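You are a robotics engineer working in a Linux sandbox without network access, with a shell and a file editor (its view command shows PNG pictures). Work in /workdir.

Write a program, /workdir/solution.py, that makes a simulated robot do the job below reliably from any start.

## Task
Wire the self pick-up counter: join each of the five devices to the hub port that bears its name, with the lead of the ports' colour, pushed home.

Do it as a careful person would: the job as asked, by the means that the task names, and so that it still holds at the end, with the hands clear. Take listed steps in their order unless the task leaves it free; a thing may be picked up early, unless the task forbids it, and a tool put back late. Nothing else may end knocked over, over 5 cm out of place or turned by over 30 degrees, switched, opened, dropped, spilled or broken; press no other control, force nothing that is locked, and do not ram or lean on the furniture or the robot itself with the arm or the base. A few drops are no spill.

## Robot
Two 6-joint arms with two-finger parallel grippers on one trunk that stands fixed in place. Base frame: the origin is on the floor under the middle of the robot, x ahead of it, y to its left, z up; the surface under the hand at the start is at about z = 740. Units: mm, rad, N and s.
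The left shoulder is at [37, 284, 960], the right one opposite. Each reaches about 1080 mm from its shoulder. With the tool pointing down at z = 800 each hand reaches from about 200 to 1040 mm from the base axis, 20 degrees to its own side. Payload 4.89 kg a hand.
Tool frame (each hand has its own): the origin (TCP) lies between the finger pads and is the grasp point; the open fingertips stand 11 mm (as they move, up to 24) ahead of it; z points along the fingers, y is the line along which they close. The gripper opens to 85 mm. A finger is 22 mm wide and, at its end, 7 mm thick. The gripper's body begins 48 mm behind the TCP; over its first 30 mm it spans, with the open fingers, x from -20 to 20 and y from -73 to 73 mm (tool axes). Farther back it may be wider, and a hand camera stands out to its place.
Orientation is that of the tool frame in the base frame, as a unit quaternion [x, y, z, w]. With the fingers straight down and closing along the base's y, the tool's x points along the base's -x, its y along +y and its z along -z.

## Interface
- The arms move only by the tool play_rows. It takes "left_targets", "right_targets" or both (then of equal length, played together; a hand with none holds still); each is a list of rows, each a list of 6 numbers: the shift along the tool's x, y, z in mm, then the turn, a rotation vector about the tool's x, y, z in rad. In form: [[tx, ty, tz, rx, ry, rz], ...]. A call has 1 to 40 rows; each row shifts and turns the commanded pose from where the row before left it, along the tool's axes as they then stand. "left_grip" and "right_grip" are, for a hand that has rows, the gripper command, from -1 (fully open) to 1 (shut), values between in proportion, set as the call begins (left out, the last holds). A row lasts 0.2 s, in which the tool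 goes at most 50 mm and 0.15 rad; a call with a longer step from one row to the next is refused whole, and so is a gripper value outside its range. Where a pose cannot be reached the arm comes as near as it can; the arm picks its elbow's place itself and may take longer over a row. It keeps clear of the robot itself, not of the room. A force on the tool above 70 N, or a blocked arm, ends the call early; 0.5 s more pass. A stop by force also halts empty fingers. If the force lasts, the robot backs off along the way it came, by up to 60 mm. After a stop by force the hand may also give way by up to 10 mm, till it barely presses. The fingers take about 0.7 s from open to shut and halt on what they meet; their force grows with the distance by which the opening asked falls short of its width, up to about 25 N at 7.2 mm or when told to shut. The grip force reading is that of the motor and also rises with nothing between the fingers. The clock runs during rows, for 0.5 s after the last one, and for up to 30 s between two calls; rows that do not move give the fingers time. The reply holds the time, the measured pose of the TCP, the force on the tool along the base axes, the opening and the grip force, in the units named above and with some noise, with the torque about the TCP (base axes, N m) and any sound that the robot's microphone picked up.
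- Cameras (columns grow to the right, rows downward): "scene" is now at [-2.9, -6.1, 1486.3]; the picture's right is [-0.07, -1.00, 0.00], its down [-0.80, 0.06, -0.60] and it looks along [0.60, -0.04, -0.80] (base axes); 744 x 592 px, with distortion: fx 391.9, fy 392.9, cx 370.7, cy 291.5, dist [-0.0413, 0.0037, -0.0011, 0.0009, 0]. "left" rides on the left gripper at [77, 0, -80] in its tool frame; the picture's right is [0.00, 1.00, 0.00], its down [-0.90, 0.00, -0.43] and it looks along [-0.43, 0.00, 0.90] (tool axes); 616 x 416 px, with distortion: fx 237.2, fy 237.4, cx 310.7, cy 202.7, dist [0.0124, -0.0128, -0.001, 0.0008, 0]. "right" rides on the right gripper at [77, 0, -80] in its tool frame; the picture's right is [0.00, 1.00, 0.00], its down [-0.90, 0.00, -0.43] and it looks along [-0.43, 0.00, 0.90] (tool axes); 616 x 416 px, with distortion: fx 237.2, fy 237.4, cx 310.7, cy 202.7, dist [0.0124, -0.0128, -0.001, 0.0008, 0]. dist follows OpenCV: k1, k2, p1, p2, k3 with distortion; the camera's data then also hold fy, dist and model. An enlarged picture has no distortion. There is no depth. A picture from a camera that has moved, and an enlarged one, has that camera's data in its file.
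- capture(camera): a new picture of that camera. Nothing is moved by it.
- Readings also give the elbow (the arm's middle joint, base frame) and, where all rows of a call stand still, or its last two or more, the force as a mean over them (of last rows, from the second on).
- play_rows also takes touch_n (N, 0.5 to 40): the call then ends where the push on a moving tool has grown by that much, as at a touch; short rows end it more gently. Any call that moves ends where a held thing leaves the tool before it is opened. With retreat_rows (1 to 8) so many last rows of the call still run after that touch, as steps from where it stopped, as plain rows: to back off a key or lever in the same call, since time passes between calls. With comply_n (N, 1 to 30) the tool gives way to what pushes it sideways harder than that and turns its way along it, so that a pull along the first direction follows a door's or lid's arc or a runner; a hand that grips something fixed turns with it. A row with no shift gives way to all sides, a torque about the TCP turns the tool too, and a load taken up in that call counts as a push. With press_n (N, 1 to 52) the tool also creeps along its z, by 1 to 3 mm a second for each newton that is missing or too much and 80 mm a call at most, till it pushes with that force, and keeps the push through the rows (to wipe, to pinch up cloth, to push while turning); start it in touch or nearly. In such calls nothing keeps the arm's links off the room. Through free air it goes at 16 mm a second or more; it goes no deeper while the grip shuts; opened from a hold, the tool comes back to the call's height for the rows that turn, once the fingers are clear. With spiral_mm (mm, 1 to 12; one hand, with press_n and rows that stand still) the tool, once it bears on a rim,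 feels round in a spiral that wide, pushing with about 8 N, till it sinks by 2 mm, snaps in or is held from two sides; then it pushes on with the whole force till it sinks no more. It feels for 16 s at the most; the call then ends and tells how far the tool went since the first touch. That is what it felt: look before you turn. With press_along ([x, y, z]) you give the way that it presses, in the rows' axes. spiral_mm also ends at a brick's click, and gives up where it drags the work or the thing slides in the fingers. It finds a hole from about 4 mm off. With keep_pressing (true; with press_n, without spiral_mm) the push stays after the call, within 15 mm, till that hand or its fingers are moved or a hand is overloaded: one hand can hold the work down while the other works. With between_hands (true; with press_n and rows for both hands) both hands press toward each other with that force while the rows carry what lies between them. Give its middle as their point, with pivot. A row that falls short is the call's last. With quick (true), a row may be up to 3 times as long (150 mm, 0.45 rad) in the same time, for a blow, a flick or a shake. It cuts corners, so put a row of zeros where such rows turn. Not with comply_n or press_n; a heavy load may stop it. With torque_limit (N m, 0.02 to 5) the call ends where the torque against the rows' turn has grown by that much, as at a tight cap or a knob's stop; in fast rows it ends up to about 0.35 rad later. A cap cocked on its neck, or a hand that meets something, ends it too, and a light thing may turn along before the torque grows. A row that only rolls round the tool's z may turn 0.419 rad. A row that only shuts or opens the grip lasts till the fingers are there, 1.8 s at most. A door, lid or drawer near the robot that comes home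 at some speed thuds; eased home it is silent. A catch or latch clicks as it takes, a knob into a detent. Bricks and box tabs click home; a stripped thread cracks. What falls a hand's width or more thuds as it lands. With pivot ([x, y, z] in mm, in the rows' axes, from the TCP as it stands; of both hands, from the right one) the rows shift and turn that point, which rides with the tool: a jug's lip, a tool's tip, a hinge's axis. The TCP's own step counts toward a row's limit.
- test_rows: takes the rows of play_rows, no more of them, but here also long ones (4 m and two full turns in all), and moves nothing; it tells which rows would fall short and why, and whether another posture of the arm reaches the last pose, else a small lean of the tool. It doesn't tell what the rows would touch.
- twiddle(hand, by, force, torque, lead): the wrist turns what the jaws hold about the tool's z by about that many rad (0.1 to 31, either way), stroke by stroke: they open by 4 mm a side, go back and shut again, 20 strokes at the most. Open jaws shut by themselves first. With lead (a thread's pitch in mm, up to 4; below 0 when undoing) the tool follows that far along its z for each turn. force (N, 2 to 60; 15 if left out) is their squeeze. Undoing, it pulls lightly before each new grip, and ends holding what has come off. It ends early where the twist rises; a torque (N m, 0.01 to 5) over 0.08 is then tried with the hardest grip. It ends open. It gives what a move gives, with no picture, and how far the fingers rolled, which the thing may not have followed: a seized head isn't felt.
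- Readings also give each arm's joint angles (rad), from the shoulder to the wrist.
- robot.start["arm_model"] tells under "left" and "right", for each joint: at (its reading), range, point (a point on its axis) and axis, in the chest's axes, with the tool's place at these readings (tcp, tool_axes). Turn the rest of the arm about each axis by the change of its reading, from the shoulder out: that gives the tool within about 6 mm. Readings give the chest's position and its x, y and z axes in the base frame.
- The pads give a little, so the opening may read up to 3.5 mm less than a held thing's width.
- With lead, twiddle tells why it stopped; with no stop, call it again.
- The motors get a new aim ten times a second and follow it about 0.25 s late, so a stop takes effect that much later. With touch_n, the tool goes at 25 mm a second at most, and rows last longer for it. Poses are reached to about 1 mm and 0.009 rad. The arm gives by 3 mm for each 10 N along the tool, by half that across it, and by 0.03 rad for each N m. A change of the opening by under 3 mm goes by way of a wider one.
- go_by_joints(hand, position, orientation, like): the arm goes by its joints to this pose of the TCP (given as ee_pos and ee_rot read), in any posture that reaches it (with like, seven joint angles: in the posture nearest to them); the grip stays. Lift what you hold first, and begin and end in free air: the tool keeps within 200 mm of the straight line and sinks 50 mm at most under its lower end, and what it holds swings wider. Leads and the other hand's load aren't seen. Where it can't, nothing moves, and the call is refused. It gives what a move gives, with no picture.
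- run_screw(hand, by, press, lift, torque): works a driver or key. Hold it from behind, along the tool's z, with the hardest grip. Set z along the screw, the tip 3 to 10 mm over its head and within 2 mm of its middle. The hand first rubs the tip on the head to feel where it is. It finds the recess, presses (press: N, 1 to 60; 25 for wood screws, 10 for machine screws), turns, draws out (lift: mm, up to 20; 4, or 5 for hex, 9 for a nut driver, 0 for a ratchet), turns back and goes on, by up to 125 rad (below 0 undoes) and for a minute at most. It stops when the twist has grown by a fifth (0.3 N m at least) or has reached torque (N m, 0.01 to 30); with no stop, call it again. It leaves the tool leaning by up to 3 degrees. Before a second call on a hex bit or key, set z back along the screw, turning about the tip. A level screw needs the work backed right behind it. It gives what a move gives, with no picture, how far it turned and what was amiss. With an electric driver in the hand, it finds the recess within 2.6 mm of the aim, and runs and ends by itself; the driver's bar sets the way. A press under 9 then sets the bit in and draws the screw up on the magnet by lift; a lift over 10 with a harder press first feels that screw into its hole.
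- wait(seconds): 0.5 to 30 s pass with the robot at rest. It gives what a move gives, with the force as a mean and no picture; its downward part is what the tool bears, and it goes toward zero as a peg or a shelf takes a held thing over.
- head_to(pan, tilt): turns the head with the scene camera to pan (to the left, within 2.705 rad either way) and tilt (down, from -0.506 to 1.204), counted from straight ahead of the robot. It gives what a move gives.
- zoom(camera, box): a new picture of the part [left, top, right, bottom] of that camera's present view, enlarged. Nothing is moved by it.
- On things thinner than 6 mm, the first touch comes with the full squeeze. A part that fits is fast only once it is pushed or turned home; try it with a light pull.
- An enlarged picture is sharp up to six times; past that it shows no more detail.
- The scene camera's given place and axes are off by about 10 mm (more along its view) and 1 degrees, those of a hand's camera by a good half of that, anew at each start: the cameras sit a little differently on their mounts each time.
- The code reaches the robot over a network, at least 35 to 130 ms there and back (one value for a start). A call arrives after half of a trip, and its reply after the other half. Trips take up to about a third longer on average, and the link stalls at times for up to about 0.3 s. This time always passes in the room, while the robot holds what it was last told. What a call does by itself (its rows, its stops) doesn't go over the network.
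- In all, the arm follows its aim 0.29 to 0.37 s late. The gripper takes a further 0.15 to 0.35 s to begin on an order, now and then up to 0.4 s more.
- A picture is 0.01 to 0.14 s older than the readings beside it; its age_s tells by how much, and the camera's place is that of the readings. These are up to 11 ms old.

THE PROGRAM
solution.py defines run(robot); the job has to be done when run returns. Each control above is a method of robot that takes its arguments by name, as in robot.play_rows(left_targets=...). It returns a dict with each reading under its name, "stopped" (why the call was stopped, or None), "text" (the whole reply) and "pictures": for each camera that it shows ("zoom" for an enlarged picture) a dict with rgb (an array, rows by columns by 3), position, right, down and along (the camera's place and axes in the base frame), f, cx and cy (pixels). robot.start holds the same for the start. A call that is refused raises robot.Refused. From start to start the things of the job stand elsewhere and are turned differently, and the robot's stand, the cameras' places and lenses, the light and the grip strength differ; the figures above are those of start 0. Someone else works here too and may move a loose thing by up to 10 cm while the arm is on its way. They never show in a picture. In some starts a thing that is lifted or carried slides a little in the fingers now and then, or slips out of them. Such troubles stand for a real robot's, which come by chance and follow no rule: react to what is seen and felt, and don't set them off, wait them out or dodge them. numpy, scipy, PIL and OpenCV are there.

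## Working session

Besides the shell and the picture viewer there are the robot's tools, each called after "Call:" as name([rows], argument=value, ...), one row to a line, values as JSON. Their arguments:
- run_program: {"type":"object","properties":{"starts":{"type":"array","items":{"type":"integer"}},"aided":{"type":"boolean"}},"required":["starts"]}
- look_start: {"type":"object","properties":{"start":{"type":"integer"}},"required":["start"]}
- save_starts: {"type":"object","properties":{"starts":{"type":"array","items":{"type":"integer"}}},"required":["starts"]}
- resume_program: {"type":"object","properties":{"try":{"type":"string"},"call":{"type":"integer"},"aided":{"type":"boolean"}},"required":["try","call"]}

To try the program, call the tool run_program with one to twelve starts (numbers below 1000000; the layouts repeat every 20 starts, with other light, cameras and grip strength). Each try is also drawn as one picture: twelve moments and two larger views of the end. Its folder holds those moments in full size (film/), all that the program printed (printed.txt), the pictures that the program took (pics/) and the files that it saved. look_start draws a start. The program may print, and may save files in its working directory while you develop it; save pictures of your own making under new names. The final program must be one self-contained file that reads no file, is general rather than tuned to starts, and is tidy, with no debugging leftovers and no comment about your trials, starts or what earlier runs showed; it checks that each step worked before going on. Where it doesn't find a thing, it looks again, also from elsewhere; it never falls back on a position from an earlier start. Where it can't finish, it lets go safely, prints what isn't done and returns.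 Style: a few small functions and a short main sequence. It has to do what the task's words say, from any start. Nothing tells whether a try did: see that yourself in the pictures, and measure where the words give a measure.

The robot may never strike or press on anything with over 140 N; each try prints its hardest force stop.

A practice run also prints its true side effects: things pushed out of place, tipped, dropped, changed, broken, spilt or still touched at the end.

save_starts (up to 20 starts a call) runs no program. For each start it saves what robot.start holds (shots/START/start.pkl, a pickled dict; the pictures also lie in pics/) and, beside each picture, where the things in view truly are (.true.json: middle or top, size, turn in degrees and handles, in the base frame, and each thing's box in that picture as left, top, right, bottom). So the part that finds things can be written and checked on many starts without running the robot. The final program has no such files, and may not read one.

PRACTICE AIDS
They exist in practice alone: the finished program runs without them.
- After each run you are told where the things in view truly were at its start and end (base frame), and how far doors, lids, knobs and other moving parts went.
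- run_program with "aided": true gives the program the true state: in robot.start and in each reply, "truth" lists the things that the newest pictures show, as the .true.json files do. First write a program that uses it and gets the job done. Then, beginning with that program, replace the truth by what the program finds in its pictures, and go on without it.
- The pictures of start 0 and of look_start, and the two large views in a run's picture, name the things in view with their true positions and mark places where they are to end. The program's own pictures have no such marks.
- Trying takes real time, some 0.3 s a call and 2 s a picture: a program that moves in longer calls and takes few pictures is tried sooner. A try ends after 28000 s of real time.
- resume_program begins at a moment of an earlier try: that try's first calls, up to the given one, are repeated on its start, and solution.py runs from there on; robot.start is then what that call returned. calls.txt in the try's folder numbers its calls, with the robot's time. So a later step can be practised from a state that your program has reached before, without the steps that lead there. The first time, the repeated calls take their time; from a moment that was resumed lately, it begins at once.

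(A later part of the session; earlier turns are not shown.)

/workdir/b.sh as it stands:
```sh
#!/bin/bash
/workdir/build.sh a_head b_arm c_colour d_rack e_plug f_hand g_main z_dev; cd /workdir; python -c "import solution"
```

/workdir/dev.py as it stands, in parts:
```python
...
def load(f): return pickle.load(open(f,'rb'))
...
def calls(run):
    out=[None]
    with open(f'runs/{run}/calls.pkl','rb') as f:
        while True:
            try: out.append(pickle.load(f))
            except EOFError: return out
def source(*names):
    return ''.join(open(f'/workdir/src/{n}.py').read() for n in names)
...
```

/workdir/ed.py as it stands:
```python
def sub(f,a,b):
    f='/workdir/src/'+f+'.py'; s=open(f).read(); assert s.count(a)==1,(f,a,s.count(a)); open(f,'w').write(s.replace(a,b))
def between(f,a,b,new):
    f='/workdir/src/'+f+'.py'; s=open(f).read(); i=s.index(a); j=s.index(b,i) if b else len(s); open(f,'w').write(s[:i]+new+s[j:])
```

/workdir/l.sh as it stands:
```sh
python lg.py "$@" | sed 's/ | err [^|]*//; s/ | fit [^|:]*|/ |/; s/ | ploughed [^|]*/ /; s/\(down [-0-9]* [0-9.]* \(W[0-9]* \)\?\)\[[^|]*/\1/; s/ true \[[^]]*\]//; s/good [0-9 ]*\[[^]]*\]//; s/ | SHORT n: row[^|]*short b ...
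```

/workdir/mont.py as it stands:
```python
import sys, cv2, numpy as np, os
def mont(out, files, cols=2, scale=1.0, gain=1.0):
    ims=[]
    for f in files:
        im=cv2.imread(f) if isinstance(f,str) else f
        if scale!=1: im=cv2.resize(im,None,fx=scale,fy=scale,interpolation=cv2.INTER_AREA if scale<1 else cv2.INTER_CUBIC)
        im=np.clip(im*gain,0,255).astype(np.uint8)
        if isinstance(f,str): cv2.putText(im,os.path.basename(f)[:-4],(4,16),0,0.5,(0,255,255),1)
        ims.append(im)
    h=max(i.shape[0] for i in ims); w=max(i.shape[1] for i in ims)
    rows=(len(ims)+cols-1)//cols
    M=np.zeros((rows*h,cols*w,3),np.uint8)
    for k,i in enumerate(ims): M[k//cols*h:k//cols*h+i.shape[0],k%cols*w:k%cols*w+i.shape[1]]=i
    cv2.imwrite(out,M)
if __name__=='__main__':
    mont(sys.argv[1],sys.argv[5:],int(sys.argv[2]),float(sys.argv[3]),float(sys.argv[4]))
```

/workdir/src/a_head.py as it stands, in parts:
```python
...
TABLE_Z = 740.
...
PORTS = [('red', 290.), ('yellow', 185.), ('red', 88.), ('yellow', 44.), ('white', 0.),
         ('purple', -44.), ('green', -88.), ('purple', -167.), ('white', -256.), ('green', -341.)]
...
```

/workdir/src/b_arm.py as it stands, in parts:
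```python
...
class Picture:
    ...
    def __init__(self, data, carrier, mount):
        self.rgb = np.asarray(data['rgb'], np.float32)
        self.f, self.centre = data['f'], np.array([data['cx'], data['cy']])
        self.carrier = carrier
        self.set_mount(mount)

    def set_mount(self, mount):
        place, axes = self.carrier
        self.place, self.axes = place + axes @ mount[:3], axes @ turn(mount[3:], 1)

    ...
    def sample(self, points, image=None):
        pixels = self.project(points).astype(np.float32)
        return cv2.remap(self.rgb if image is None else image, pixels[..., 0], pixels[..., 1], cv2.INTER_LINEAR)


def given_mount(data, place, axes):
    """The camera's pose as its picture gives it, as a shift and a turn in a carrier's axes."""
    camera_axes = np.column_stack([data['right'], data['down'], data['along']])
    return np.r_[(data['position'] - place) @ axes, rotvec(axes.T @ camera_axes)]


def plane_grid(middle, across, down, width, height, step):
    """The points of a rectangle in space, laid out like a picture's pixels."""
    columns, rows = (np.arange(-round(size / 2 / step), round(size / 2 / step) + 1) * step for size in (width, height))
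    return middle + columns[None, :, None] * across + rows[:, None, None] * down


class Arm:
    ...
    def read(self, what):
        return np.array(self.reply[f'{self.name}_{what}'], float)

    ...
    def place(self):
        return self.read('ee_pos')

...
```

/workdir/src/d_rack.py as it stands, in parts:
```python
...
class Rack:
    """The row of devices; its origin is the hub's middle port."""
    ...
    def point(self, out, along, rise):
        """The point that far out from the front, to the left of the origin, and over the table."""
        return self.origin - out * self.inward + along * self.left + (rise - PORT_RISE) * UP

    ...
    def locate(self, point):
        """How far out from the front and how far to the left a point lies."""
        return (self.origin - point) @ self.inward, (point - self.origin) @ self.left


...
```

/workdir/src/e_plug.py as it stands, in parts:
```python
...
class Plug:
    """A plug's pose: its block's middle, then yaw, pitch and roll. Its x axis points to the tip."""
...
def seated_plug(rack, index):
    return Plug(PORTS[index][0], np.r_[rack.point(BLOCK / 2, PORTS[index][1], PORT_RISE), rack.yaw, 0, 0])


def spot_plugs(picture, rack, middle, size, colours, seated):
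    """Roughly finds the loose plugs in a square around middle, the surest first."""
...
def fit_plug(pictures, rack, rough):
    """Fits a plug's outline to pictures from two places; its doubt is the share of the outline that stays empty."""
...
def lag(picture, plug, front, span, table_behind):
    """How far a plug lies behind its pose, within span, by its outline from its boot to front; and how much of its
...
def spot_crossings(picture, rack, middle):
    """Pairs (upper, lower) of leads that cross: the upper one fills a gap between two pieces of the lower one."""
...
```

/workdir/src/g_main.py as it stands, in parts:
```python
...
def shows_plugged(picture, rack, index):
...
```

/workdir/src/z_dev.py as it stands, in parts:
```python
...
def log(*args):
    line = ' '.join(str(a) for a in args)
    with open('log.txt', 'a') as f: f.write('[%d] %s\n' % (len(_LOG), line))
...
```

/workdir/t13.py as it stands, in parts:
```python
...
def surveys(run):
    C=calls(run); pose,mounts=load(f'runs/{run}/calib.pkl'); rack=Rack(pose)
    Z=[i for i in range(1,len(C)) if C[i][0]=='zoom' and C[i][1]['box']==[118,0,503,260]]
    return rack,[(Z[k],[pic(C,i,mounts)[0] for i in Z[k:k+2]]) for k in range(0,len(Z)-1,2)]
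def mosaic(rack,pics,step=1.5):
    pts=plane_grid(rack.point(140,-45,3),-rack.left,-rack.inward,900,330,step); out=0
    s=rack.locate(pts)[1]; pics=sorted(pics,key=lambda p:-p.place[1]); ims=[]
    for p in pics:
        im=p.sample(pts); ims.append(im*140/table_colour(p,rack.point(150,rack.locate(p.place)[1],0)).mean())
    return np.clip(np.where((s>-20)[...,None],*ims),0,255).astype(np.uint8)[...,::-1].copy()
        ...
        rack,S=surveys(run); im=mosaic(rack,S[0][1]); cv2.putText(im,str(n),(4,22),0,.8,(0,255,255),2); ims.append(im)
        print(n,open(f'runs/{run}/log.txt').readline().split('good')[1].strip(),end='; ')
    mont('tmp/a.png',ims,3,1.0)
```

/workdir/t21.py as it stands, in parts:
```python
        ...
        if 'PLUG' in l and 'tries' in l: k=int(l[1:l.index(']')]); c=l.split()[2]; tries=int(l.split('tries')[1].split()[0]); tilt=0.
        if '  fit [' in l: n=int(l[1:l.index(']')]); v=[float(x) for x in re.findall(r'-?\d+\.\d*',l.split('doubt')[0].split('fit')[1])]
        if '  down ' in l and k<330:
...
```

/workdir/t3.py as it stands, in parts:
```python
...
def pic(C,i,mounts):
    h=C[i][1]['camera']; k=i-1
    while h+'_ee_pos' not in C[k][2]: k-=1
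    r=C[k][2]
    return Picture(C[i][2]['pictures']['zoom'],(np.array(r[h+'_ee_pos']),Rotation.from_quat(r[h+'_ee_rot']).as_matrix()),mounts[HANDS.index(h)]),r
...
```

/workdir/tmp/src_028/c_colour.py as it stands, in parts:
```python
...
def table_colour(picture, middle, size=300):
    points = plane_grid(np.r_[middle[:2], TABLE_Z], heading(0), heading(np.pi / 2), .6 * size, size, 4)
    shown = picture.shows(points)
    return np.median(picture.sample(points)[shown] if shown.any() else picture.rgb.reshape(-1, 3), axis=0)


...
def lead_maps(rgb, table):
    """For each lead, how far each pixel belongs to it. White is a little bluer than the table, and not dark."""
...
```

View /workdir/tmp/a.png

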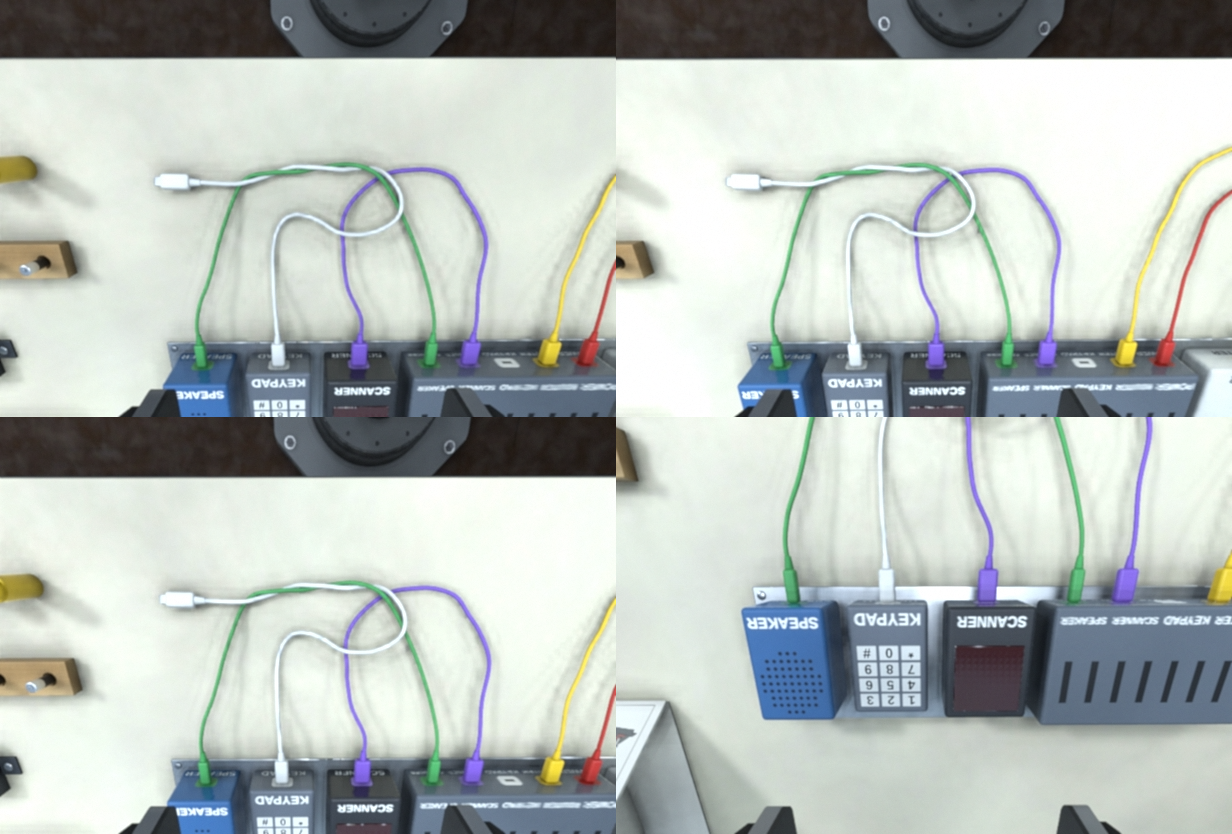

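```bash
cd /workdir && python - <<'E'
from t13 import *
for run in ('030_start112','028_start22','030_start116'):
    C=calls(run); pose,m=load(f'runs/{run}/calib.pkl'); rack=Rack(pose)
    out={'left':[],'right':[]}
    for i in range(1,len(C)):
        if C[i][0]=='zoom' and C[i][1]['camera']!='scene':
            p=pic(C,i,m)[0]; box=C[i][1]['box']
            kind='S' if box==[118,0,503,260] else 'c' if box==[126,10,496,260] else 'h' if p.place[2]<900 else 'i'
            out[C[i][1]['camera']].append('%s%d'%(kind,np.percentile(p.rgb[...,1],75)))
    print(run); 
    for k,v in out.items(): print(' ',k,' '.join(v[:48]))
E
cat runs/030_start112/pics/000_right.json | head -30; python - <<'E'
from PIL import Image
import numpy as np,glob
print(sorted(glob.glob('/workdir/shots/*'))[:50])
E
```

```text
030_start112
  left c152 c142 c154 c124 c151 S164 i157 i153 h128 S159 i147 i140 h116 S150 i163 i148 h141 S159 i148 i136 h146 S153 S159 i156 i190 h146 S157 S167 S160 S161 S155 S162 S149 S152 S164 S168 S151 S181 S150 S167 S165 S164 S161 S156 S180 S163 S156 S161
  right c227 c194 c220 c207 c227 S224 S252 S254 S234 S255 i241 i244 h217 S255 S250 i210 i206 h169 S255 i254 i255 h207 S252 i218 i200 h206 S235 S254 S254 S245 S255 S250 S255 S251 S255 S254 S232 S246 S241 S248 S235 S254 S246 S255 S250 S235
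028_start22
  left c170 c158 c177 c159 c201 S199 i183 i185 h156 S173 i163 i183 h147 S183 i144 i190 h142 S194 i172 i180 h154 S184 i168 i168 h162 S181 S168 S192 S191 S182 S210 S181 S187 S159
  right c180 c168 c159 c171 c185 S197 S201 S186 S195 S195 S204 i210 i186 h162 S193 i168 i158 h158 S187 i155 i162 h139 S177 i186 i214 h155 S198 i185 i175 h147 S190 i211 i220 h168 S187 i184 i176 h163 S189 S186
030_start116
  left c139 c113 c124 c120 c154 S155 i140 i143 h139 S156 i127 i142 S155 i129 i165 S156 i109 i160 h130 S149 i136 i143 h124 S155 i129 i131 h91 S156 S149 S155 S146 S145 i157 i160 h141 S160 S156 S158 S144 i173 i164 h152 S161 S153
  right c165 c129 c142 c125 c145 S179 S162 S170 S170 S164 S161 S174 i168 i187 h146 S171 i194 i176 h147 S174 i140 i147 h135 S182 i175 i174 h160 S163 S159 S158 S165 i168 i178 h145 S162 S184 S163
{"position": [573.6, -163.7, 1123.6], "right": [-0.0004, 1.0, 0.0008], "down": [0.9028, -0.0001, 0.43], "along": [0.43, 0.0009, -0.9028], "f": 237.2, "cx": 310.7, "cy": 202.7, "fy": 237.4, "dist": [0.0124, -0.0128, -0.001, 0.0008, 0], "model": "radial", "age_s": 0.032}['/workdir/shots/0', '/workdir/shots/1', '/workdir/shots/10', '/workdir/shots/11', '/workdir/shots/12', '/workdir/shots/13', '/workdir/shots/14', '/workdir/shots/15', '/workdir/shots/16', '/workdir/shots/17', '/workdir/shots/18', '/workdir/shots/19', '/workdir/shots/2', '/workdir/shots/3', '/workdir/shots/4', '/workdir/shots/5', '/workdir/shots/6', '/workdir/shots/7', '/workdir/shots/8', '/workdir/shots/9']
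```

Call:
save_starts(starts=[1000,1001,1002,1003,1004,1005,1006,1007,1008,1009,1010,1011,1012,1013,1014,1015,1016,1017,1018,1019])

```text
shots/1000: start.pkl, pics/000_scene.true.json, pics/000_right.true.json, pics/000_left.true.json
shots/1001: start.pkl, pics/000_scene.true.json, pics/000_right.true.json, pics/000_left.true.json
shots/1002: start.pkl, pics/000_scene.true.json, pics/000_right.true.json, pics/000_left.true.json
shots/1003: start.pkl, pics/000_scene.true.json, pics/000_right.true.json, pics/000_left.true.json
shots/1004: start.pkl, pics/000_scene.true.json, pics/000_right.true.json, pics/000_left.true.json
shots/1005: start.pkl, pics/000_scene.true.json, pics/000_right.true.json, pics/000_left.true.json
shots/1006: start.pkl, pics/000_scene.true.json, pics/000_right.true.json, pics/000_left.true.json
shots/1007: start.pkl, pics/000_scene.true.json, pics/000_right.true.json, pics/000_left.true.json
shots/1008: start.pkl, pics/000_scene.true.json, pics/000_right.true.json, pics/000_left.true.json
shots/1009: start.pkl, pics/000_scene.true.json, pics/000_right.true.json, pics/000_left.true.json
shots/1010: start.pkl, pics/000_scene.true.json, pics/000_right.true.json, pics/000_left.true.json
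shots/1011: start.pkl, pics/000_scene.true.json, pics/000_right.true.json, pics/000_left.true.json
shots/1012: start.pkl, pics/000_scene.true.json, pics/000_right.true.json, pics/000_left.true.json
shots/1013: start.pkl, pics/000_scene.true.json, pics/000_right.true.json, pics/000_left.true.json
shots/1014: start.pkl, pics/000_scene.true.json, pics/000_right.true.json, pics/000_left.true.json
shots/1015: start.pkl, pics/000_scene.true.json, pics/000_right.true.json, pics/000_left.true.json
shots/1016: start.pkl, pics/000_scene.true.json, pics/000_right.true.json, pics/000_left.true.json
shots/1017: start.pkl, pics/000_scene.true.json, pics/000_right.true.json, pics/000_left.true.json
shots/1018: start.pkl, pics/000_scene.true.json, pics/000_right.true.json, pics/000_left.true.json
shots/1019: start.pkl, pics/000_scene.true.json, pics/000_right.true.json, pics/000_left.true.json
```

Call:
save_starts(starts=[1020,1021,1022,1023,1024,1025,1026,1027,1028,1029,1030,1031,1032,1033,1034,1035,1036,1037,1038,1039])

```text
shots/1020: start.pkl, pics/000_scene.true.json, pics/000_right.true.json, pics/000_left.true.json
shots/1021: start.pkl, pics/000_scene.true.json, pics/000_right.true.json, pics/000_left.true.json
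shots/1022: start.pkl, pics/000_scene.true.json, pics/000_right.true.json, pics/000_left.true.json
shots/1023: start.pkl, pics/000_scene.true.json, pics/000_right.true.json, pics/000_left.true.json
shots/1024: start.pkl, pics/000_scene.true.json, pics/000_right.true.json, pics/000_left.true.json
shots/1025: start.pkl, pics/000_scene.true.json, pics/000_right.true.json, pics/000_left.true.json
shots/1026: start.pkl, pics/000_scene.true.json, pics/000_right.true.json, pics/000_left.true.json
shots/1027: start.pkl, pics/000_scene.true.json, pics/000_right.true.json, pics/000_left.true.json
shots/1028: start.pkl, pics/000_scene.true.json, pics/000_right.true.json, pics/000_left.true.json
shots/1029: start.pkl, pics/000_scene.true.json, pics/000_right.true.json, pics/000_left.true.json
shots/1030: start.pkl, pics/000_scene.true.json, pics/000_right.true.json, pics/000_left.true.json
shots/1031: start.pkl, pics/000_scene.true.json, pics/000_right.true.json, pics/000_left.true.json
shots/1032: start.pkl, pics/000_scene.true.json, pics/000_right.true.json, pics/000_left.true.json
shots/1033: start.pkl, pics/000_scene.true.json, pics/000_right.true.json, pics/000_left.true.json
shots/1034: start.pkl, pics/000_scene.true.json, pics/000_right.true.json, pics/000_left.true.json
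shots/1035: start.pkl, pics/000_scene.true.json, pics/000_right.true.json, pics/000_left.true.json
shots/1036: start.pkl, pics/000_scene.true.json, pics/000_right.true.json, pics/000_left.true.json
shots/1037: start.pkl, pics/000_scene.true.json, pics/000_right.true.json, pics/000_left.true.json
shots/1038: start.pkl, pics/000_scene.true.json, pics/000_right.true.json, pics/000_left.true.json
shots/1039: start.pkl, pics/000_scene.true.json, pics/000_right.true.json, pics/000_left.true.json
```

Call:
save_starts(starts=[1040,1041,1042,1043,1044,1045,1046,1047,1048,1049,1050,1051,1052,1053,1054,1055,1056,1057,1058,1059])

```text
shots/1040: start.pkl, pics/000_scene.true.json, pics/000_right.true.json, pics/000_left.true.json
shots/1041: start.pkl, pics/000_scene.true.json, pics/000_right.true.json, pics/000_left.true.json
shots/1042: start.pkl, pics/000_scene.true.json, pics/000_right.true.json, pics/000_left.true.json
shots/1043: start.pkl, pics/000_scene.true.json, pics/000_right.true.json, pics/000_left.true.json
shots/1044: start.pkl, pics/000_scene.true.json, pics/000_right.true.json, pics/000_left.true.json
shots/1045: start.pkl, pics/000_scene.true.json, pics/000_right.true.json, pics/000_left.true.json
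shots/1046: start.pkl, pics/000_scene.true.json, pics/000_right.true.json, pics/000_left.true.json
shots/1047: start.pkl, pics/000_scene.true.json, pics/000_right.true.json, pics/000_left.true.json
shots/1048: start.pkl, pics/000_scene.true.json, pics/000_right.true.json, pics/000_left.true.json
shots/1049: start.pkl, pics/000_scene.true.json, pics/000_right.true.json, pics/000_left.true.json
shots/1050: start.pkl, pics/000_scene.true.json, pics/000_right.true.json, pics/000_left.true.json
shots/1051: start.pkl, pics/000_scene.true.json, pics/000_right.true.json, pics/000_left.true.json
shots/1052: start.pkl, pics/000_scene.true.json, pics/000_right.true.json, pics/000_left.true.json
shots/1053: start.pkl, pics/000_scene.true.json, pics/000_right.true.json, pics/000_left.true.json
shots/1054: start.pkl, pics/000_scene.true.json, pics/000_right.true.json, pics/000_left.true.json
shots/1055: start.pkl, pics/000_scene.true.json, pics/000_right.true.json, pics/000_left.true.json
shots/1056: start.pkl, pics/000_scene.true.json, pics/000_right.true.json, pics/000_left.true.json
shots/1057: start.pkl, pics/000_scene.true.json, pics/000_right.true.json, pics/000_left.true.json
shots/1058: start.pkl, pics/000_scene.true.json, pics/000_right.true.json, pics/000_left.true.json
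shots/1059: start.pkl, pics/000_scene.true.json, pics/000_right.true.json, pics/000_left.true.json
```

Call:
save_starts(starts=[1060,1061,1062,1063,1064,1065,1066,1067,1068,1069,1070,1071,1072,1073,1074,1075,1076,1077,1078,1079])

```text
shots/1060: start.pkl, pics/000_scene.true.json, pics/000_right.true.json, pics/000_left.true.json
shots/1061: start.pkl, pics/000_scene.true.json, pics/000_right.true.json, pics/000_left.true.json
shots/1062: start.pkl, pics/000_scene.true.json, pics/000_right.true.json, pics/000_left.true.json
shots/1063: start.pkl, pics/000_scene.true.json, pics/000_right.true.json, pics/000_left.true.json
shots/1064: start.pkl, pics/000_scene.true.json, pics/000_right.true.json, pics/000_left.true.json
shots/1065: start.pkl, pics/000_scene.true.json, pics/000_right.true.json, pics/000_left.true.json
shots/1066: start.pkl, pics/000_scene.true.json, pics/000_right.true.json, pics/000_left.true.json
shots/1067: start.pkl, pics/000_scene.true.json, pics/000_right.true.json, pics/000_left.true.json
shots/1068: start.pkl, pics/000_scene.true.json, pics/000_right.true.json, pics/000_left.true.json
shots/1069: start.pkl, pics/000_scene.true.json, pics/000_right.true.json, pics/000_left.true.json
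shots/1070: start.pkl, pics/000_scene.true.json, pics/000_right.true.json, pics/000_left.true.json
shots/1071: start.pkl, pics/000_scene.true.json, pics/000_right.true.json, pics/000_left.true.json
shots/1072: start.pkl, pics/000_scene.true.json, pics/000_right.true.json, pics/000_left.true.json
shots/1073: start.pkl, pics/000_scene.true.json, pics/000_right.true.json, pics/000_left.true.json
shots/1074: start.pkl, pics/000_scene.true.json, pics/000_right.true.json, pics/000_left.true.json
shots/1075: start.pkl, pics/000_scene.true.json, pics/000_right.true.json, pics/000_left.true.json
shots/1076: start.pkl, pics/000_scene.true.json, pics/000_right.true.json, pics/000_left.true.json
shots/1077: start.pkl, pics/000_scene.true.json, pics/000_right.true.json, pics/000_left.true.json
shots/1078: start.pkl, pics/000_scene.true.json, pics/000_right.true.json, pics/000_left.true.json
shots/1079: start.pkl, pics/000_scene.true.json, pics/000_right.true.json, pics/000_left.true.json
```

Call:
save_starts(starts=[1080,1081,1082,1083,1084,1085,1086,1087,1088,1089,1090,1091,1092,1093,1094,1095,1096,1097,1098,1099])

```text
shots/1080: start.pkl, pics/000_scene.true.json, pics/000_right.true.json, pics/000_left.true.json
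shots/1081: start.pkl, pics/000_scene.true.json, pics/000_right.true.json, pics/000_left.true.json
shots/1082: start.pkl, pics/000_scene.true.json, pics/000_right.true.json, pics/000_left.true.json
shots/1083: start.pkl, pics/000_scene.true.json, pics/000_right.true.json, pics/000_left.true.json
shots/1084: start.pkl, pics/000_scene.true.json, pics/000_right.true.json, pics/000_left.true.json
shots/1085: start.pkl, pics/000_scene.true.json, pics/000_right.true.json, pics/000_left.true.json
shots/1086: start.pkl, pics/000_scene.true.json, pics/000_right.true.json, pics/000_left.true.json
shots/1087: start.pkl, pics/000_scene.true.json, pics/000_right.true.json, pics/000_left.true.json
shots/1088: start.pkl, pics/000_scene.true.json, pics/000_right.true.json, pics/000_left.true.json
shots/1089: start.pkl, pics/000_scene.true.json, pics/000_right.true.json, pics/000_left.true.json
shots/1090: start.pkl, pics/000_scene.true.json, pics/000_right.true.json, pics/000_left.true.json
shots/1091: start.pkl, pics/000_scene.true.json, pics/000_right.true.json, pics/000_left.true.json
shots/1092: start.pkl, pics/000_scene.true.json, pics/000_right.true.json, pics/000_left.true.json
shots/1093: start.pkl, pics/000_scene.true.json, pics/000_right.true.json, pics/000_left.true.json
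shots/1094: start.pkl, pics/000_scene.true.json, pics/000_right.true.json, pics/000_left.true.json
shots/1095: start.pkl, pics/000_scene.true.json, pics/000_right.true.json, pics/000_left.true.json
shots/1096: start.pkl, pics/000_scene.true.json, pics/000_right.true.json, pics/000_left.true.json
shots/1097: start.pkl, pics/000_scene.true.json, pics/000_right.true.json, pics/000_left.true.json
shots/1098: start.pkl, pics/000_scene.true.json, pics/000_right.true.json, pics/000_left.true.json
shots/1099: start.pkl, pics/000_scene.true.json, pics/000_right.true.json, pics/000_left.true.json
```

```bash
cd /workdir && cat > t22.py <<'E'
import pickle,glob,numpy as np,sys
from PIL import Image
def level(d,cam):
    a=np.asarray(Image.open(f'{d}/pics/000_{cam}.png').convert('RGB'),float)
    if cam=='scene': a=a[200:400,200:550]
    else: a=a[:260,120:500]
    g=a.reshape(-1,3); g=g[g[:,1]>=np.percentile(g[:,1],70)]; return np.median(g,0)
R=[]
for d in sorted(glob.glob('shots/1???'))+['runs/030_start112','runs/028_start22','runs/030_start116']:
    R.append((d.split('/')[1],*[level(d,c) for c in ('left','right','scene')]))
M=np.array([[x.max() for x in r[1:]] for r in R])
print(np.percentile(M[:-3],[0,5,25,50,75,90,95,100],axis=0).round().T)
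for k in np.argsort(-M[:,:2].max(1))[:14]: print(R[k][0],R[k][1],R[k][2],M[k,2])
print('dark')
for k in np.argsort(M[:,:2].min(1))[:5]: print(R[k][0],R[k][1],R[k][2],M[k,2])
print(np.corrcoef(np.log(M.T)).round(2), np.log(M).std(0))
E
python t22.py
```

```text
[[111. 122. 137. 152. 162. 174. 191. 220.]
 [123. 135. 147. 157. 175. 187. 194. 211.]
 [127. 141. 151. 160. 172. 183. 193. 224.]]
030_start112 [156. 166. 162.] [229. 238. 230.] 172.0
1068 [220. 220. 206.] [178. 173. 161.] 170.0
1023 [218. 216. 197.] [176. 175. 162.] 182.0
1028 [186. 190. 175.] [211. 199. 183.] 191.0
1022 [174. 172. 155.] [198. 207. 188.] 155.0
1034 [192. 185. 166.] [205. 194. 174.] 224.0
1040 [203. 198. 179.] [194. 192. 173.] 184.0
1065 [166. 165. 151.] [200. 189. 162.] 152.0
1066 [198. 189. 166.] [187. 174. 150.] 176.0
1013 [191. 181. 164.] [192. 195. 180.] 206.0
028_start22 [181. 181. 168.] [195. 194. 170.] 183.0
1074 [116. 113.  98.] [191. 192. 173.] 152.0
1067 [158. 155. 140.] [191. 186. 166.] 202.0
1008 [157. 162. 148.] [188. 185. 169.] 178.0
dark
1041 [109. 111. 104.] [133. 135. 130.] 156.0
1032 [111. 108.  95.] [148. 141. 125.] 156.0
1074 [116. 113.  98.] [191. 192. 173.] 152.0
1056 [120. 116.  99.] [151. 147. 124.] 138.0
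1073 [122. 119. 111.] [148. 146. 132.] 145.0
[[1.   0.44 0.5 ]
 [0.44 1.   0.44]
 [0.5  0.44 1.  ]] [0.13372037 0.12123558 0.10191572]
```

```bash
cd /workdir && cat dev.py | head -40; cat > t23.py <<'E'
from t13 import *
import re,time
exec(source('f_hand','g_main'))
# t23.py level run...: the vision steps on pictures overexposed so that the table reads about level
LEVEL=float(sys.argv[1]); FIX=int(sys.argv[2])
def restore(p):
    blue=p.rgb[...,2].copy(); size=int(19*p.f/(p.place[2]-TABLE_Z))
    narrow=cv2.morphologyEx(blue,cv2.MORPH_TOPHAT,np.ones((size,size)))
    p.rgb[...,2]+=30*np.clip((blue-245)/8,0,1)*np.clip((narrow-8)/10,0,1)
def over(C,i,m,G):
    p=pic(C,i,m)[0]; p.rgb=np.clip(p.rgb*(G[C[i][1]['camera']] if LEVEL else 1),0,255).round().astype(np.float32)
    if FIX: restore(p)
    return p
st={k:[] for k in ('seat','miss','false','fit','gap')}
for run in sys.argv[3:]:
    C=calls(run); pose,m=load(f'runs/{run}/calib.pkl'); rack,S=surveys(run)
    G={C[i][1]['camera']:LEVEL/np.median([table_colour(q,rack.point(145,rack.locate(q.place)[1],0),360).max() for _,ps in S for q in ps if (q.place[1]>rack.origin[1]-20)==(C[i][1]['camera']=='left')]) for i in range(S[0][0],S[0][0]+4) if C[i][0]=='zoom' and C[i][1]['box']==[118,0,503,260]}
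    L=open(f'runs/{run}/log.txt').read().split('\n')
    Z=[i for i in range(1,len(C)) if C[i][0]=='zoom']
    for n,l in enumerate(L):
        if not l: continue
        k=int(l[1:l.index(']')])
        if 'SURVEY' in l:
            seated=set(eval(l[l.index('SURVEY')+7:l.index('under')]))
            zs=[i for i in Z if i<=k][-2:]; A=[pic(C,i,m)[0] for i in zs]; B=[over(C,i,m,G) for i in zs]
            for index in seated:
                if not any(shows_plugged(p,rack,index) for p in B): st['seat'].append((run[4:],k,index))
            if len(seated)%2==0 or len(seated)>4:
                cols={c for i,(c,_) in enumerate(PORTS) if i not in seated}
                mid=lambda p:rack.point(145,rack.locate(p.place)[1],0)
                a,b=([q for p in P for q in spot_plugs(p,rack,mid(p),600,cols,seated)] for P in (A,B))
                same=lambda x,y:x.colour==y.colour and np.linalg.norm(x.place-y.place)<8 and np.cos(x.yaw-y.yaw)>.9
                st['miss']+=[(x.colour[0],min([y.doubt for y in b if same(x,y)]+[1])) for x in a if x.doubt<.25]
                st['false']+=[(run[4:],k,y.colour[0],np.round(rack.locate(y.place)).tolist(),round(float(y.doubt),2)) for y in b if y.doubt<.42 and not any(x.colour==y.colour and np.linalg.norm(x.place-y.place)<15 for x in a)]
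        if l.split()[1]=='fit' and 'PLUG' in L[n-1]:
            col=L[n-1].split()[2]; o,s,z,yaw,pi,ro=map(float,re.findall(r'-?\d+\.\d*',l)[:6])
            if col!='white' and k%3: continue
            B=[over(C,i,m,G) for i in [i for i in Z if i<=k][-2:]]; ref=Plug(col,np.r_[rack.point(o,s,z),np.radians([yaw,pi,ro])])
            f=spot_plugs(B[1],rack,ref.place,130,[col],seated); p=f and fit_plug(B,rack,f[0])
            st['fit'].append((col[0],run[4:],k,*((p.place-ref.place)@ref.axes if p else [9,9,9]),np.degrees(np.angle(np.exp(1j*(p.yaw-ref.yaw)))) if p else 99,p.doubt if p else 1))
        if 'GAPS' in l:
            zs=sorted([i for i in Z if i<=k][-2:],key=lambda i:C[i][1]['camera']); B=[over(C,i,m,G) for i in zs]; ref=eval(l[l.index('GAPS')+5:])
            if len(ref)==10: st['gap'].append([lag(B[PORTS[i][1]<-20],seated_plug(rack,i),0,(-4,12),90)[0]-ref[i] for i in range(10)])
np.set_printoptions(suppress=True,linewidth=200,precision=2)
print('LEVEL',LEVEL,'FIX',FIX,'unseated',len(st['seat']),st['seat'][:5])
print(' spot: share over .4',{c:(round(np.mean([d>.4 for k,d in st['miss'] if k==c]),2),round(float(np.median([d for k,d in st['miss'] if k==c])),2)) for c in 'rywpg'},'false',len(st['false']),st['false'][:4])
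for c in 'rywpg':
    F=np.array([f[3:] for f in st['fit'] if f[0]==c])
    if len(F): print(' fit',c,len(F),'mean',F.mean(0),'max',np.abs(F).max(0))
print(' gap',np.array(st['gap']).min(0),np.array(st['gap']).max(0))
E
R="029_start100 029_start104 030_start113 030_start117 029_start109"
(OMP_NUM_THREADS=1 OPENBLAS_NUM_THREADS=1 python t23.py 220 0 $R > tmp/o1 2>&1; OMP_NUM_THREADS=1 OPENBLAS_NUM_THREADS=1 python t23.py 245 1 $R > tmp/o3 2>&1 ) & (OMP_NUM_THREADS=1 OPENBLAS_NUM_THREADS=1 python t23.py 220 1 $R > tmp/o2 2>&1;  OMP_NUM_THREADS=1 OPENBLAS_NUM_THREADS=1 python t23.py 0 1 $R > tmp/o4 2>&1); wait; cat tmp/o[1-4] | sed 's/np.float64//g'
```

```text
import numpy as np, cv2, pickle, glob, json
from scipy.spatial.transform import Rotation as Rot
from scipy.optimize import least_squares
from mont import mont
np.set_printoptions(suppress=True, precision=3, linewidth=160)
def load(f): return pickle.load(open(f,'rb'))
def camR(p): return np.column_stack([p['right'],p['down'],p['along']])
def proj(p,X,dm=None):
    C=Rot.from_matrix(camR(p)).as_matrix(); o=np.array(p['position']); f=p['f']
    if dm is not None:
        o=o+C@dm[:3]; C=C@Rot.from_rotvec(dm[3:6]).as_matrix()
        if len(dm)>6: f=f*(1+dm[6])
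    Y=(np.asarray(X)-o)@C
    return Y[...,:2]/Y[...,2:]*f+[p['cx'],p['cy']]
def rect(p,o,u,v,w,h,s,dm=None):
    a=np.arange(-w/2,w/2+1e-6,s); b=np.arange(-h/2,h/2+1e-6,s)
    X=np.array(o)+a[None,:,None]*np.array(u)+b[:,None,None]*np.array(v)
    uv=proj(p,X,dm).astype(np.float32)
    return cv2.remap(np.ascontiguousarray(p['rgb']),uv[...,0],uv[...,1],cv2.INTER_CUBIC)
def calls(run):
    out=[None]
    with open(f'runs/{run}/calls.pkl','rb') as f:
        while True:
            try: out.append(pickle.load(f))
            except EOFError: return out
def source(*names):
    return ''.join(open(f'/workdir/src/{n}.py').read() for n in names)
class Fake:
    def __init__(s,start): s.start=start
def start_of(run):
    n=int(run.split('start')[1]); 
    return load(f'shots/{n%20}/start.pkl')
LEVEL 220.0 FIX 0 unseated 0 []
 spot: share over .4 {'r': ((0.0), 0.02), 'y': ((0.0), 0.03), 'w': ((0.15), 0.12), 'p': ((0.0), 0.02), 'g': ((0.0), 0.03)} false 0 []
 fit w 10 mean [ 0.93  0.9   0.87 10.04  0.14] max [ 9.  9.  9. 99.  1.]
 fit p 1 mean [-0.01 -0.01 -0.14 -0.12  0.  ] max [0.01 0.01 0.14 0.12 0.  ]
 fit g 4 mean [-0.   -0.02 -0.01 -0.32  0.01] max [0.03 0.06 0.12 0.44 0.01]
 gap [ 0.   0.   0.   0.  -1.6  0.   0.   0.   0.   0. ] [0.  0.  0.4 0.  0.4 0.  0.  0.  0.  0. ]
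LEVEL 220.0 FIX 1 unseated 0 []
 spot: share over .4 {'r': ((0.0), 0.02), 'y': ((0.0), 0.03), 'w': ((0.0), 0.06), 'p': ((0.0), 0.02), 'g': ((0.0), 0.03)} false 0 []
 fit w 10 mean [0.06 0.01 0.05 0.18 0.04] max [0.27 0.12 0.31 0.65 0.1 ]
 fit p 1 mean [-0.01 -0.01 -0.14 -0.12  0.  ] max [0.01 0.01 0.14 0.12 0.  ]
 fit g 4 mean [-0.   -0.02 -0.01 -0.32  0.01] max [0.03 0.06 0.12 0.44 0.01]
 gap [ 0.   0.   0.   0.  -1.2  0.   0.   0.   0.   0. ] [0.  0.4 0.4 0.  0.4 0.  0.  0.  0.  0. ]
LEVEL 245.0 FIX 1 unseated 0 []
 spot: share over .4 {'r': ((0.0), 0.02), 'y': ((0.0), 0.03), 'w': ((0.0), 0.08), 'p': ((0.0), 0.02), 'g': ((0.0), 0.03)} false 16 [('start104', 29, 'w', [159.0, -96.0], 0.24), ('start104', 29, 'w', [153.0, -68.0], 0.3), ('start104', 173, 'w', [58.0, -52.0], 0.39), ('start104', 198, 'w', [54.0, -50.0], 0.26)]
 fit w 10 mean [ 0.06 -0.02  0.05  0.33  0.05] max [0.31 0.15 0.68 1.21 0.1 ]
 fit p 1 mean [-0.01 -0.01 -0.13 -0.11  0.  ] max [0.01 0.01 0.13 0.11 0.  ]
 fit g 4 mean [-0.   -0.02 -0.02 -0.33  0.01] max [0.03 0.06 0.11 0.43 0.01]
 gap [ 0.   0.  -0.4  0.  -1.2  0.  -0.4 -0.4 -0.4 -0.4] [ 0.   0.4  0.4  0.4 -0.4  0.   0.4  0.   0.4  0. ]
LEVEL 0.0 FIX 1 unseated 0 []
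 spot: share over .4 {'r': ((0.0), 0.02), 'y': ((0.0), 0.03), 'w': ((0.0), 0.07), 'p': ((0.0), 0.02), 'g': ((0.0), 0.03)} false 0 []
 fit w 10 mean [ 0.06 -0.01 -0.02  0.23  0.04] max [0.27 0.09 0.29 0.67 0.1 ]
 fit p 1 mean [ 0.   -0.01 -0.14 -0.13  0.  ] max [0.   0.01 0.14 0.13 0.  ]
 fit g 4 mean [-0.01 -0.02 -0.02 -0.32  0.01] max [0.03 0.06 0.12 0.44 0.01]
 gap [0. 0. 0. 0. 0. 0. 0. 0. 0. 0.] [0. 0. 0. 0. 0. 0. 0. 0. 0. 0.]
```

```bash
cd /workdir && cat > t24.py <<'E'
from t13 import *
exec(source('f_hand','g_main'))
def restore(p,mode):
    blue=p.rgb[...,2].copy(); size=int(19*p.f/(p.place[2]-TABLE_Z))
    base=blue if mode==0 else p.rgb.max(-1)
    narrow=cv2.morphologyEx(base,cv2.MORPH_TOPHAT,np.ones((size,size)))
    p.rgb[...,2]+=30*np.clip((blue-245)/8,0,1)*np.clip((narrow-8)/10,0,1)
ims=[]
for mode in (0,1):
    rack,S=surveys('030_start112'); print('mode',mode)
    for i,pics in S[:14]:
        p=min(pics,key=lambda p:p.place[1]); restore(p,mode)
        if rack.locate(p.place)[0]<100: continue
        mid=rack.point(145,rack.locate(p.place)[1],0)
        seated={8} if i>190 else set()
        print(' ',i,'seated',shows_plugged(p,rack,8),[(np.round(rack.locate(q.place)).astype(int).tolist(),round(float(q.doubt),2)) for q in spot_plugs(p,rack,mid,600,['white'],seated) if q.doubt<.5],end=';')
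        if i in (196,250):
            pts=plane_grid(rack.point(140,-200,3),-rack.left,-rack.inward,520,330,1.); w=lead_maps(p.sample(pts),table_colour(p,mid,360))['white']
            ims.append(np.repeat(np.uint8(w*255)[...,None],3,2))
    print()
mont('tmp/a.png',ims,2,1.0)
E
python t24.py
```

```text
mode 0
  27 seated False [([219, -224], 0.05)];  51 seated False [([219, -224], 0.05)];  74 seated False [([219, -224], 0.08)];  98 seated False [([218, -224], 0.06)];  122 seated False [([219, -224], 0.09)];  146 seated False [([219, -225], 0.11)];  169 seated False [([219, -225], 0.09)];  196 seated True [];  219 seated True [([172, -455], 0.13)];  242 seated True [([188, -351], 0.06)];  246 seated True [([188, -352], 0.1)];  250 seated True [([188, -350], 0.07)];  254 seated True [([188, -350], 0.06)];
mode 1
  27 seated False [([219, -224], 0.05)];  51 seated False [([219, -224], 0.05)];  74 seated False [([219, -224], 0.08)];  98 seated False [([218, -224], 0.06)];  122 seated False [([219, -224], 0.09)];  146 seated False [([219, -225], 0.11)];  169 seated False [([219, -225], 0.09)];  196 seated True [];  219 seated True [([172, -455], 0.13)];  242 seated True [([188, -351], 0.06)];  246 seated True [([188, -352], 0.1)];  250 seated True [([188, -350], 0.07)];  254 seated True [([188, -350], 0.06)];
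```

View /workdir/tmp/a.png

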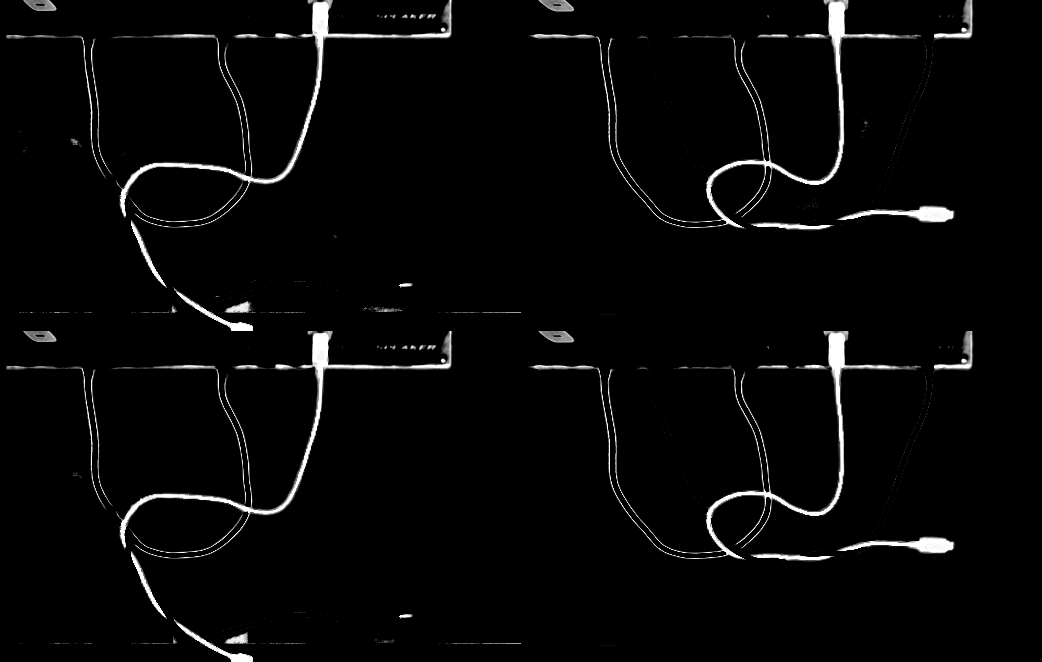

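```bash
cd /workdir && python - <<'E'
from ed import *
sub('b_arm','''        self.rgb = np.asarray(data['rgb'], np.float32)
        self.f, self.centre = data['f'], np.array([data['cx'], data['cy']])
        self.carrier = carrier
        self.set_mount(mount)
''','''        self.f, self.centre = data['f'], np.array([data['cx'], data['cy']])
        self.carrier = carrier
        self.set_mount(mount)
        self.rgb = unclip(data['rgb'], self.f / (self.place[2] - TABLE_Z))
''')
sub('b_arm','''def given_mount(''','''def unclip(rgb, pixels_per_mm):
    """Gives narrow things that are too bright for the camera the bluish tint by which the white lead is known."""
    rgb, size = np.array(rgb, np.float32), int(19 * pixels_per_mm)
    narrow = cv2.morphologyEx(rgb.max(axis=-1), cv2.MORPH_TOPHAT, np.ones((size, size)))
    rgb[..., 2] += 30 * np.clip((rgb[..., 2] - 245) / 8, 0, 1) * np.clip((narrow - 8) / 10, 0, 1)
    return rgb


def given_mount(''')
E
./b.sh; for r in 022_start12 026_start32 027_start32 027_start52 030_start112; do echo $r; grep -m1 -A1 'SURVEY \[0, 1, 2, 3, 5, 7\]' runs/$r/log.txt | cut -c1-170; done; sh l.sh 022_start12 026_start32 027_start32 027_start52 | cut -c1-900; python - <<'E'
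from t13 import *
exec(source('f_hand','g_main'))
rack,S=surveys('030_start112')
for i,pics in S[:7]:
    print(i,[spot_crossings(p,rack,rack.point(145,rack.locate(p.place)[1],0)) for p in pics])
ims=[]
for run,k in (('030_start112',6),('027_start52',6)):
    rack,S=surveys(run); im=mosaic(rack,S[k][1],.6); ims.append(im[300:520])
mont('tmp/a.png',ims,1,1.0)
E
```

```text
022_start12
[159] SURVEY [0, 1, 2, 3, 5, 7] under:wg g(211,-335,-90 d0.01) w(219,-223,-80 d0.06) w(206,290,90 d0.12) g(202,177,70 d0.58 c0.23) g(236,-163,-70 d0.67 c0.41)
[161] PLUG green [ 211. -336.] tries 0 ('right', 0.0, 9, '')
026_start32
[171] SURVEY [0, 1, 2, 3, 5, 7] under:gw g(209,-336,-90 d0.01) g(201,177,70 d0.03) w(218,-223,-80 d0.04) w(206,289,90 d0.10) g(212,157,-119 d0.66 c0.30)
[173] PLUG white [ 219. -224.] tries 0 ('right', 0.0, 8, '')
027_start32
[171] SURVEY [0, 1, 2, 3, 5, 7] under:gw g(211,-334,-90 d0.00) g(202,176,70 d0.03) w(219,-223,-80 d0.05) w(206,288,90 d0.13) g(236,-161,-70 d0.68 c0.42)
[173] PLUG green [ 211. -334.] tries 0 ('right', 0.0, 9, '')
027_start52
[171] SURVEY [0, 1, 2, 3, 5, 7] under:gw g(209,-336,-90 d0.02) w(218,-225,-80 d0.09) w(206,289,90 d0.12) g(201,177,70 d0.56 c0.27) g(235,-163,-70 d0.69 c0.43)
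[173] PLUG green [ 209. -336.] tries 0 ('right', 0.0, 9, '')
030_start112
[171] SURVEY [0, 1, 2, 3, 5, 7] under:g g(209,-336,-90 d0.00) w(208,289,90 d0.10) g(204,177,70 d0.45 c0.13)
[171] PLUG white [208. 290.] tries 0 (8, 'D')

022_start12 [31]y [53]y [74]r [96]rP [118]p [140]p [161]g [182] green [174. 4.] t0 ('left', 0.0, 6, '') | down -30 1.5 W48 | grip 5.5 5.5 [201]gP [223]w [244] white [165. 11.] t0 ('left', 0.0, 4, '') | down -30 0.8 W44 | grip 2.5 2.5 [263] white [145. 4.] t1 ('left', 0.0, 4, '') | down 16 1.1 | grip 14.0 14.0 | push [-6.1 -0.1 -1.2] | spiral [3.5 0.5 -1.5] SNAP GAPS [0. 0. -0.4 0. 0. 0.4 0.4 0.4 0.8 0.4] 
026_start32 [31]y [55]y [78]r [102]rP [126]p [150]p [173] white [219. -224.] t0 ('right', 0.0, 8, '') | down -14 1.9 | grip 15.0 14.8 | slid -0.4 | push [-2.1 -0.4 -2.4] | spiral [2.5 -0. -0.9] SNAP [199] white [197. 5.] t0 ('left', 0.0, 4, '') | down 24 2.3 | grip 13.8 13.8 | slid -18.0 [220]w [243]g [266] green [79. -4.] t0 ('left', 0.0, 6, '') | down 0 0 | grip 11.4 11.4 | slid -0.8 | push [-1. 0.3 1.3] SNAP | play_rows ['heard: pop'] | seated 4 0.0 | seated 4 0.0 [287]wR [300]wR [313]wR [328] hang 8 right | took 14.6 | play_rows ['heard: pop'] | push [0.5 0.2 -0.4] SNAP [348] white [112. -61.] t0 ('left', 0.0, 4, '') | down -44 0 W48 | grip 0.1 0.1 [368] white [90. -57.] t1 ('left', 0.0, 4, '') | down -10 0 | grip 9.9 9.9 | slid 8.4 | play_rows ['heard: pop'] | play_rows ['heard: thud'] | seated 5 0.0 | seated 5 0.0 [389]pP [413] white [175. -36.] t0 ('left', 0.0, 4, '') | down -44 0
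027_start32 [31]y [55]y [78]r [102]rP [126]p [150]p [173]g [196]gP [220]w [243] white [160. 8.] t0 ('left', 0.0, 4, '') | down -32 2.0 W46 | grip 2.5 2.5 [263] white [144. 3.] t1 ('left', 0.0, 4, '') | down 16 1.4 | grip 14.1 14.1 | slid -1.2 | push [-6.5 -1. -0.7] | spiral [2.6 0.1 -1.1] SNAP GAPS [-0.8 -0.4 -0.8 -0.8 -1.2 0.4 0. 0.4 0. 0.] 
027_start52 [31]y [55]y [78]r [102]rP [126]p [150]p [173]g [196]gP [220] white [229. -383.] t0 ('right', 0.0, 8, '') | down 0 0 | grip 14.1 14.1 | slid 2.0 | push [-5.8 -0.1 -1.3] | spiral [1.5 0.2 3.6] SNAP [245]wP GAPS [-0.4 0. -0.8 -0.4 -0.4 0.4 0. 0. 0. -0.4]
27 [{('green', 'white')}, {('white', 'green'), ('green', 'white')}]
51 [{('yellow', 'red'), ('white', 'green'), ('green', 'white')}, {('green', 'white')}]
74 [{('yellow', 'red'), ('white', 'green'), ('yellow', 'green'), ('yellow', 'purple'), ('yellow', 'white')}, {('green', 'white')}]
98 [{('white', 'green'), ('yellow', 'red'), ('yellow', 'green'), ('red', 'purple')}, {('green', 'white')}]
122 [{('yellow', 'red'), ('white', 'green'), ('red', 'purple'), ('yellow', 'white')}, set()]
146 [{('green', 'white')}, {('yellow', 'red'), ('white', 'green'), ('yellow', 'white')}]
169 [{('yellow', 'red'), ('white', 'green'), ('yellow', 'white')}, {('green', 'white')}]
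```

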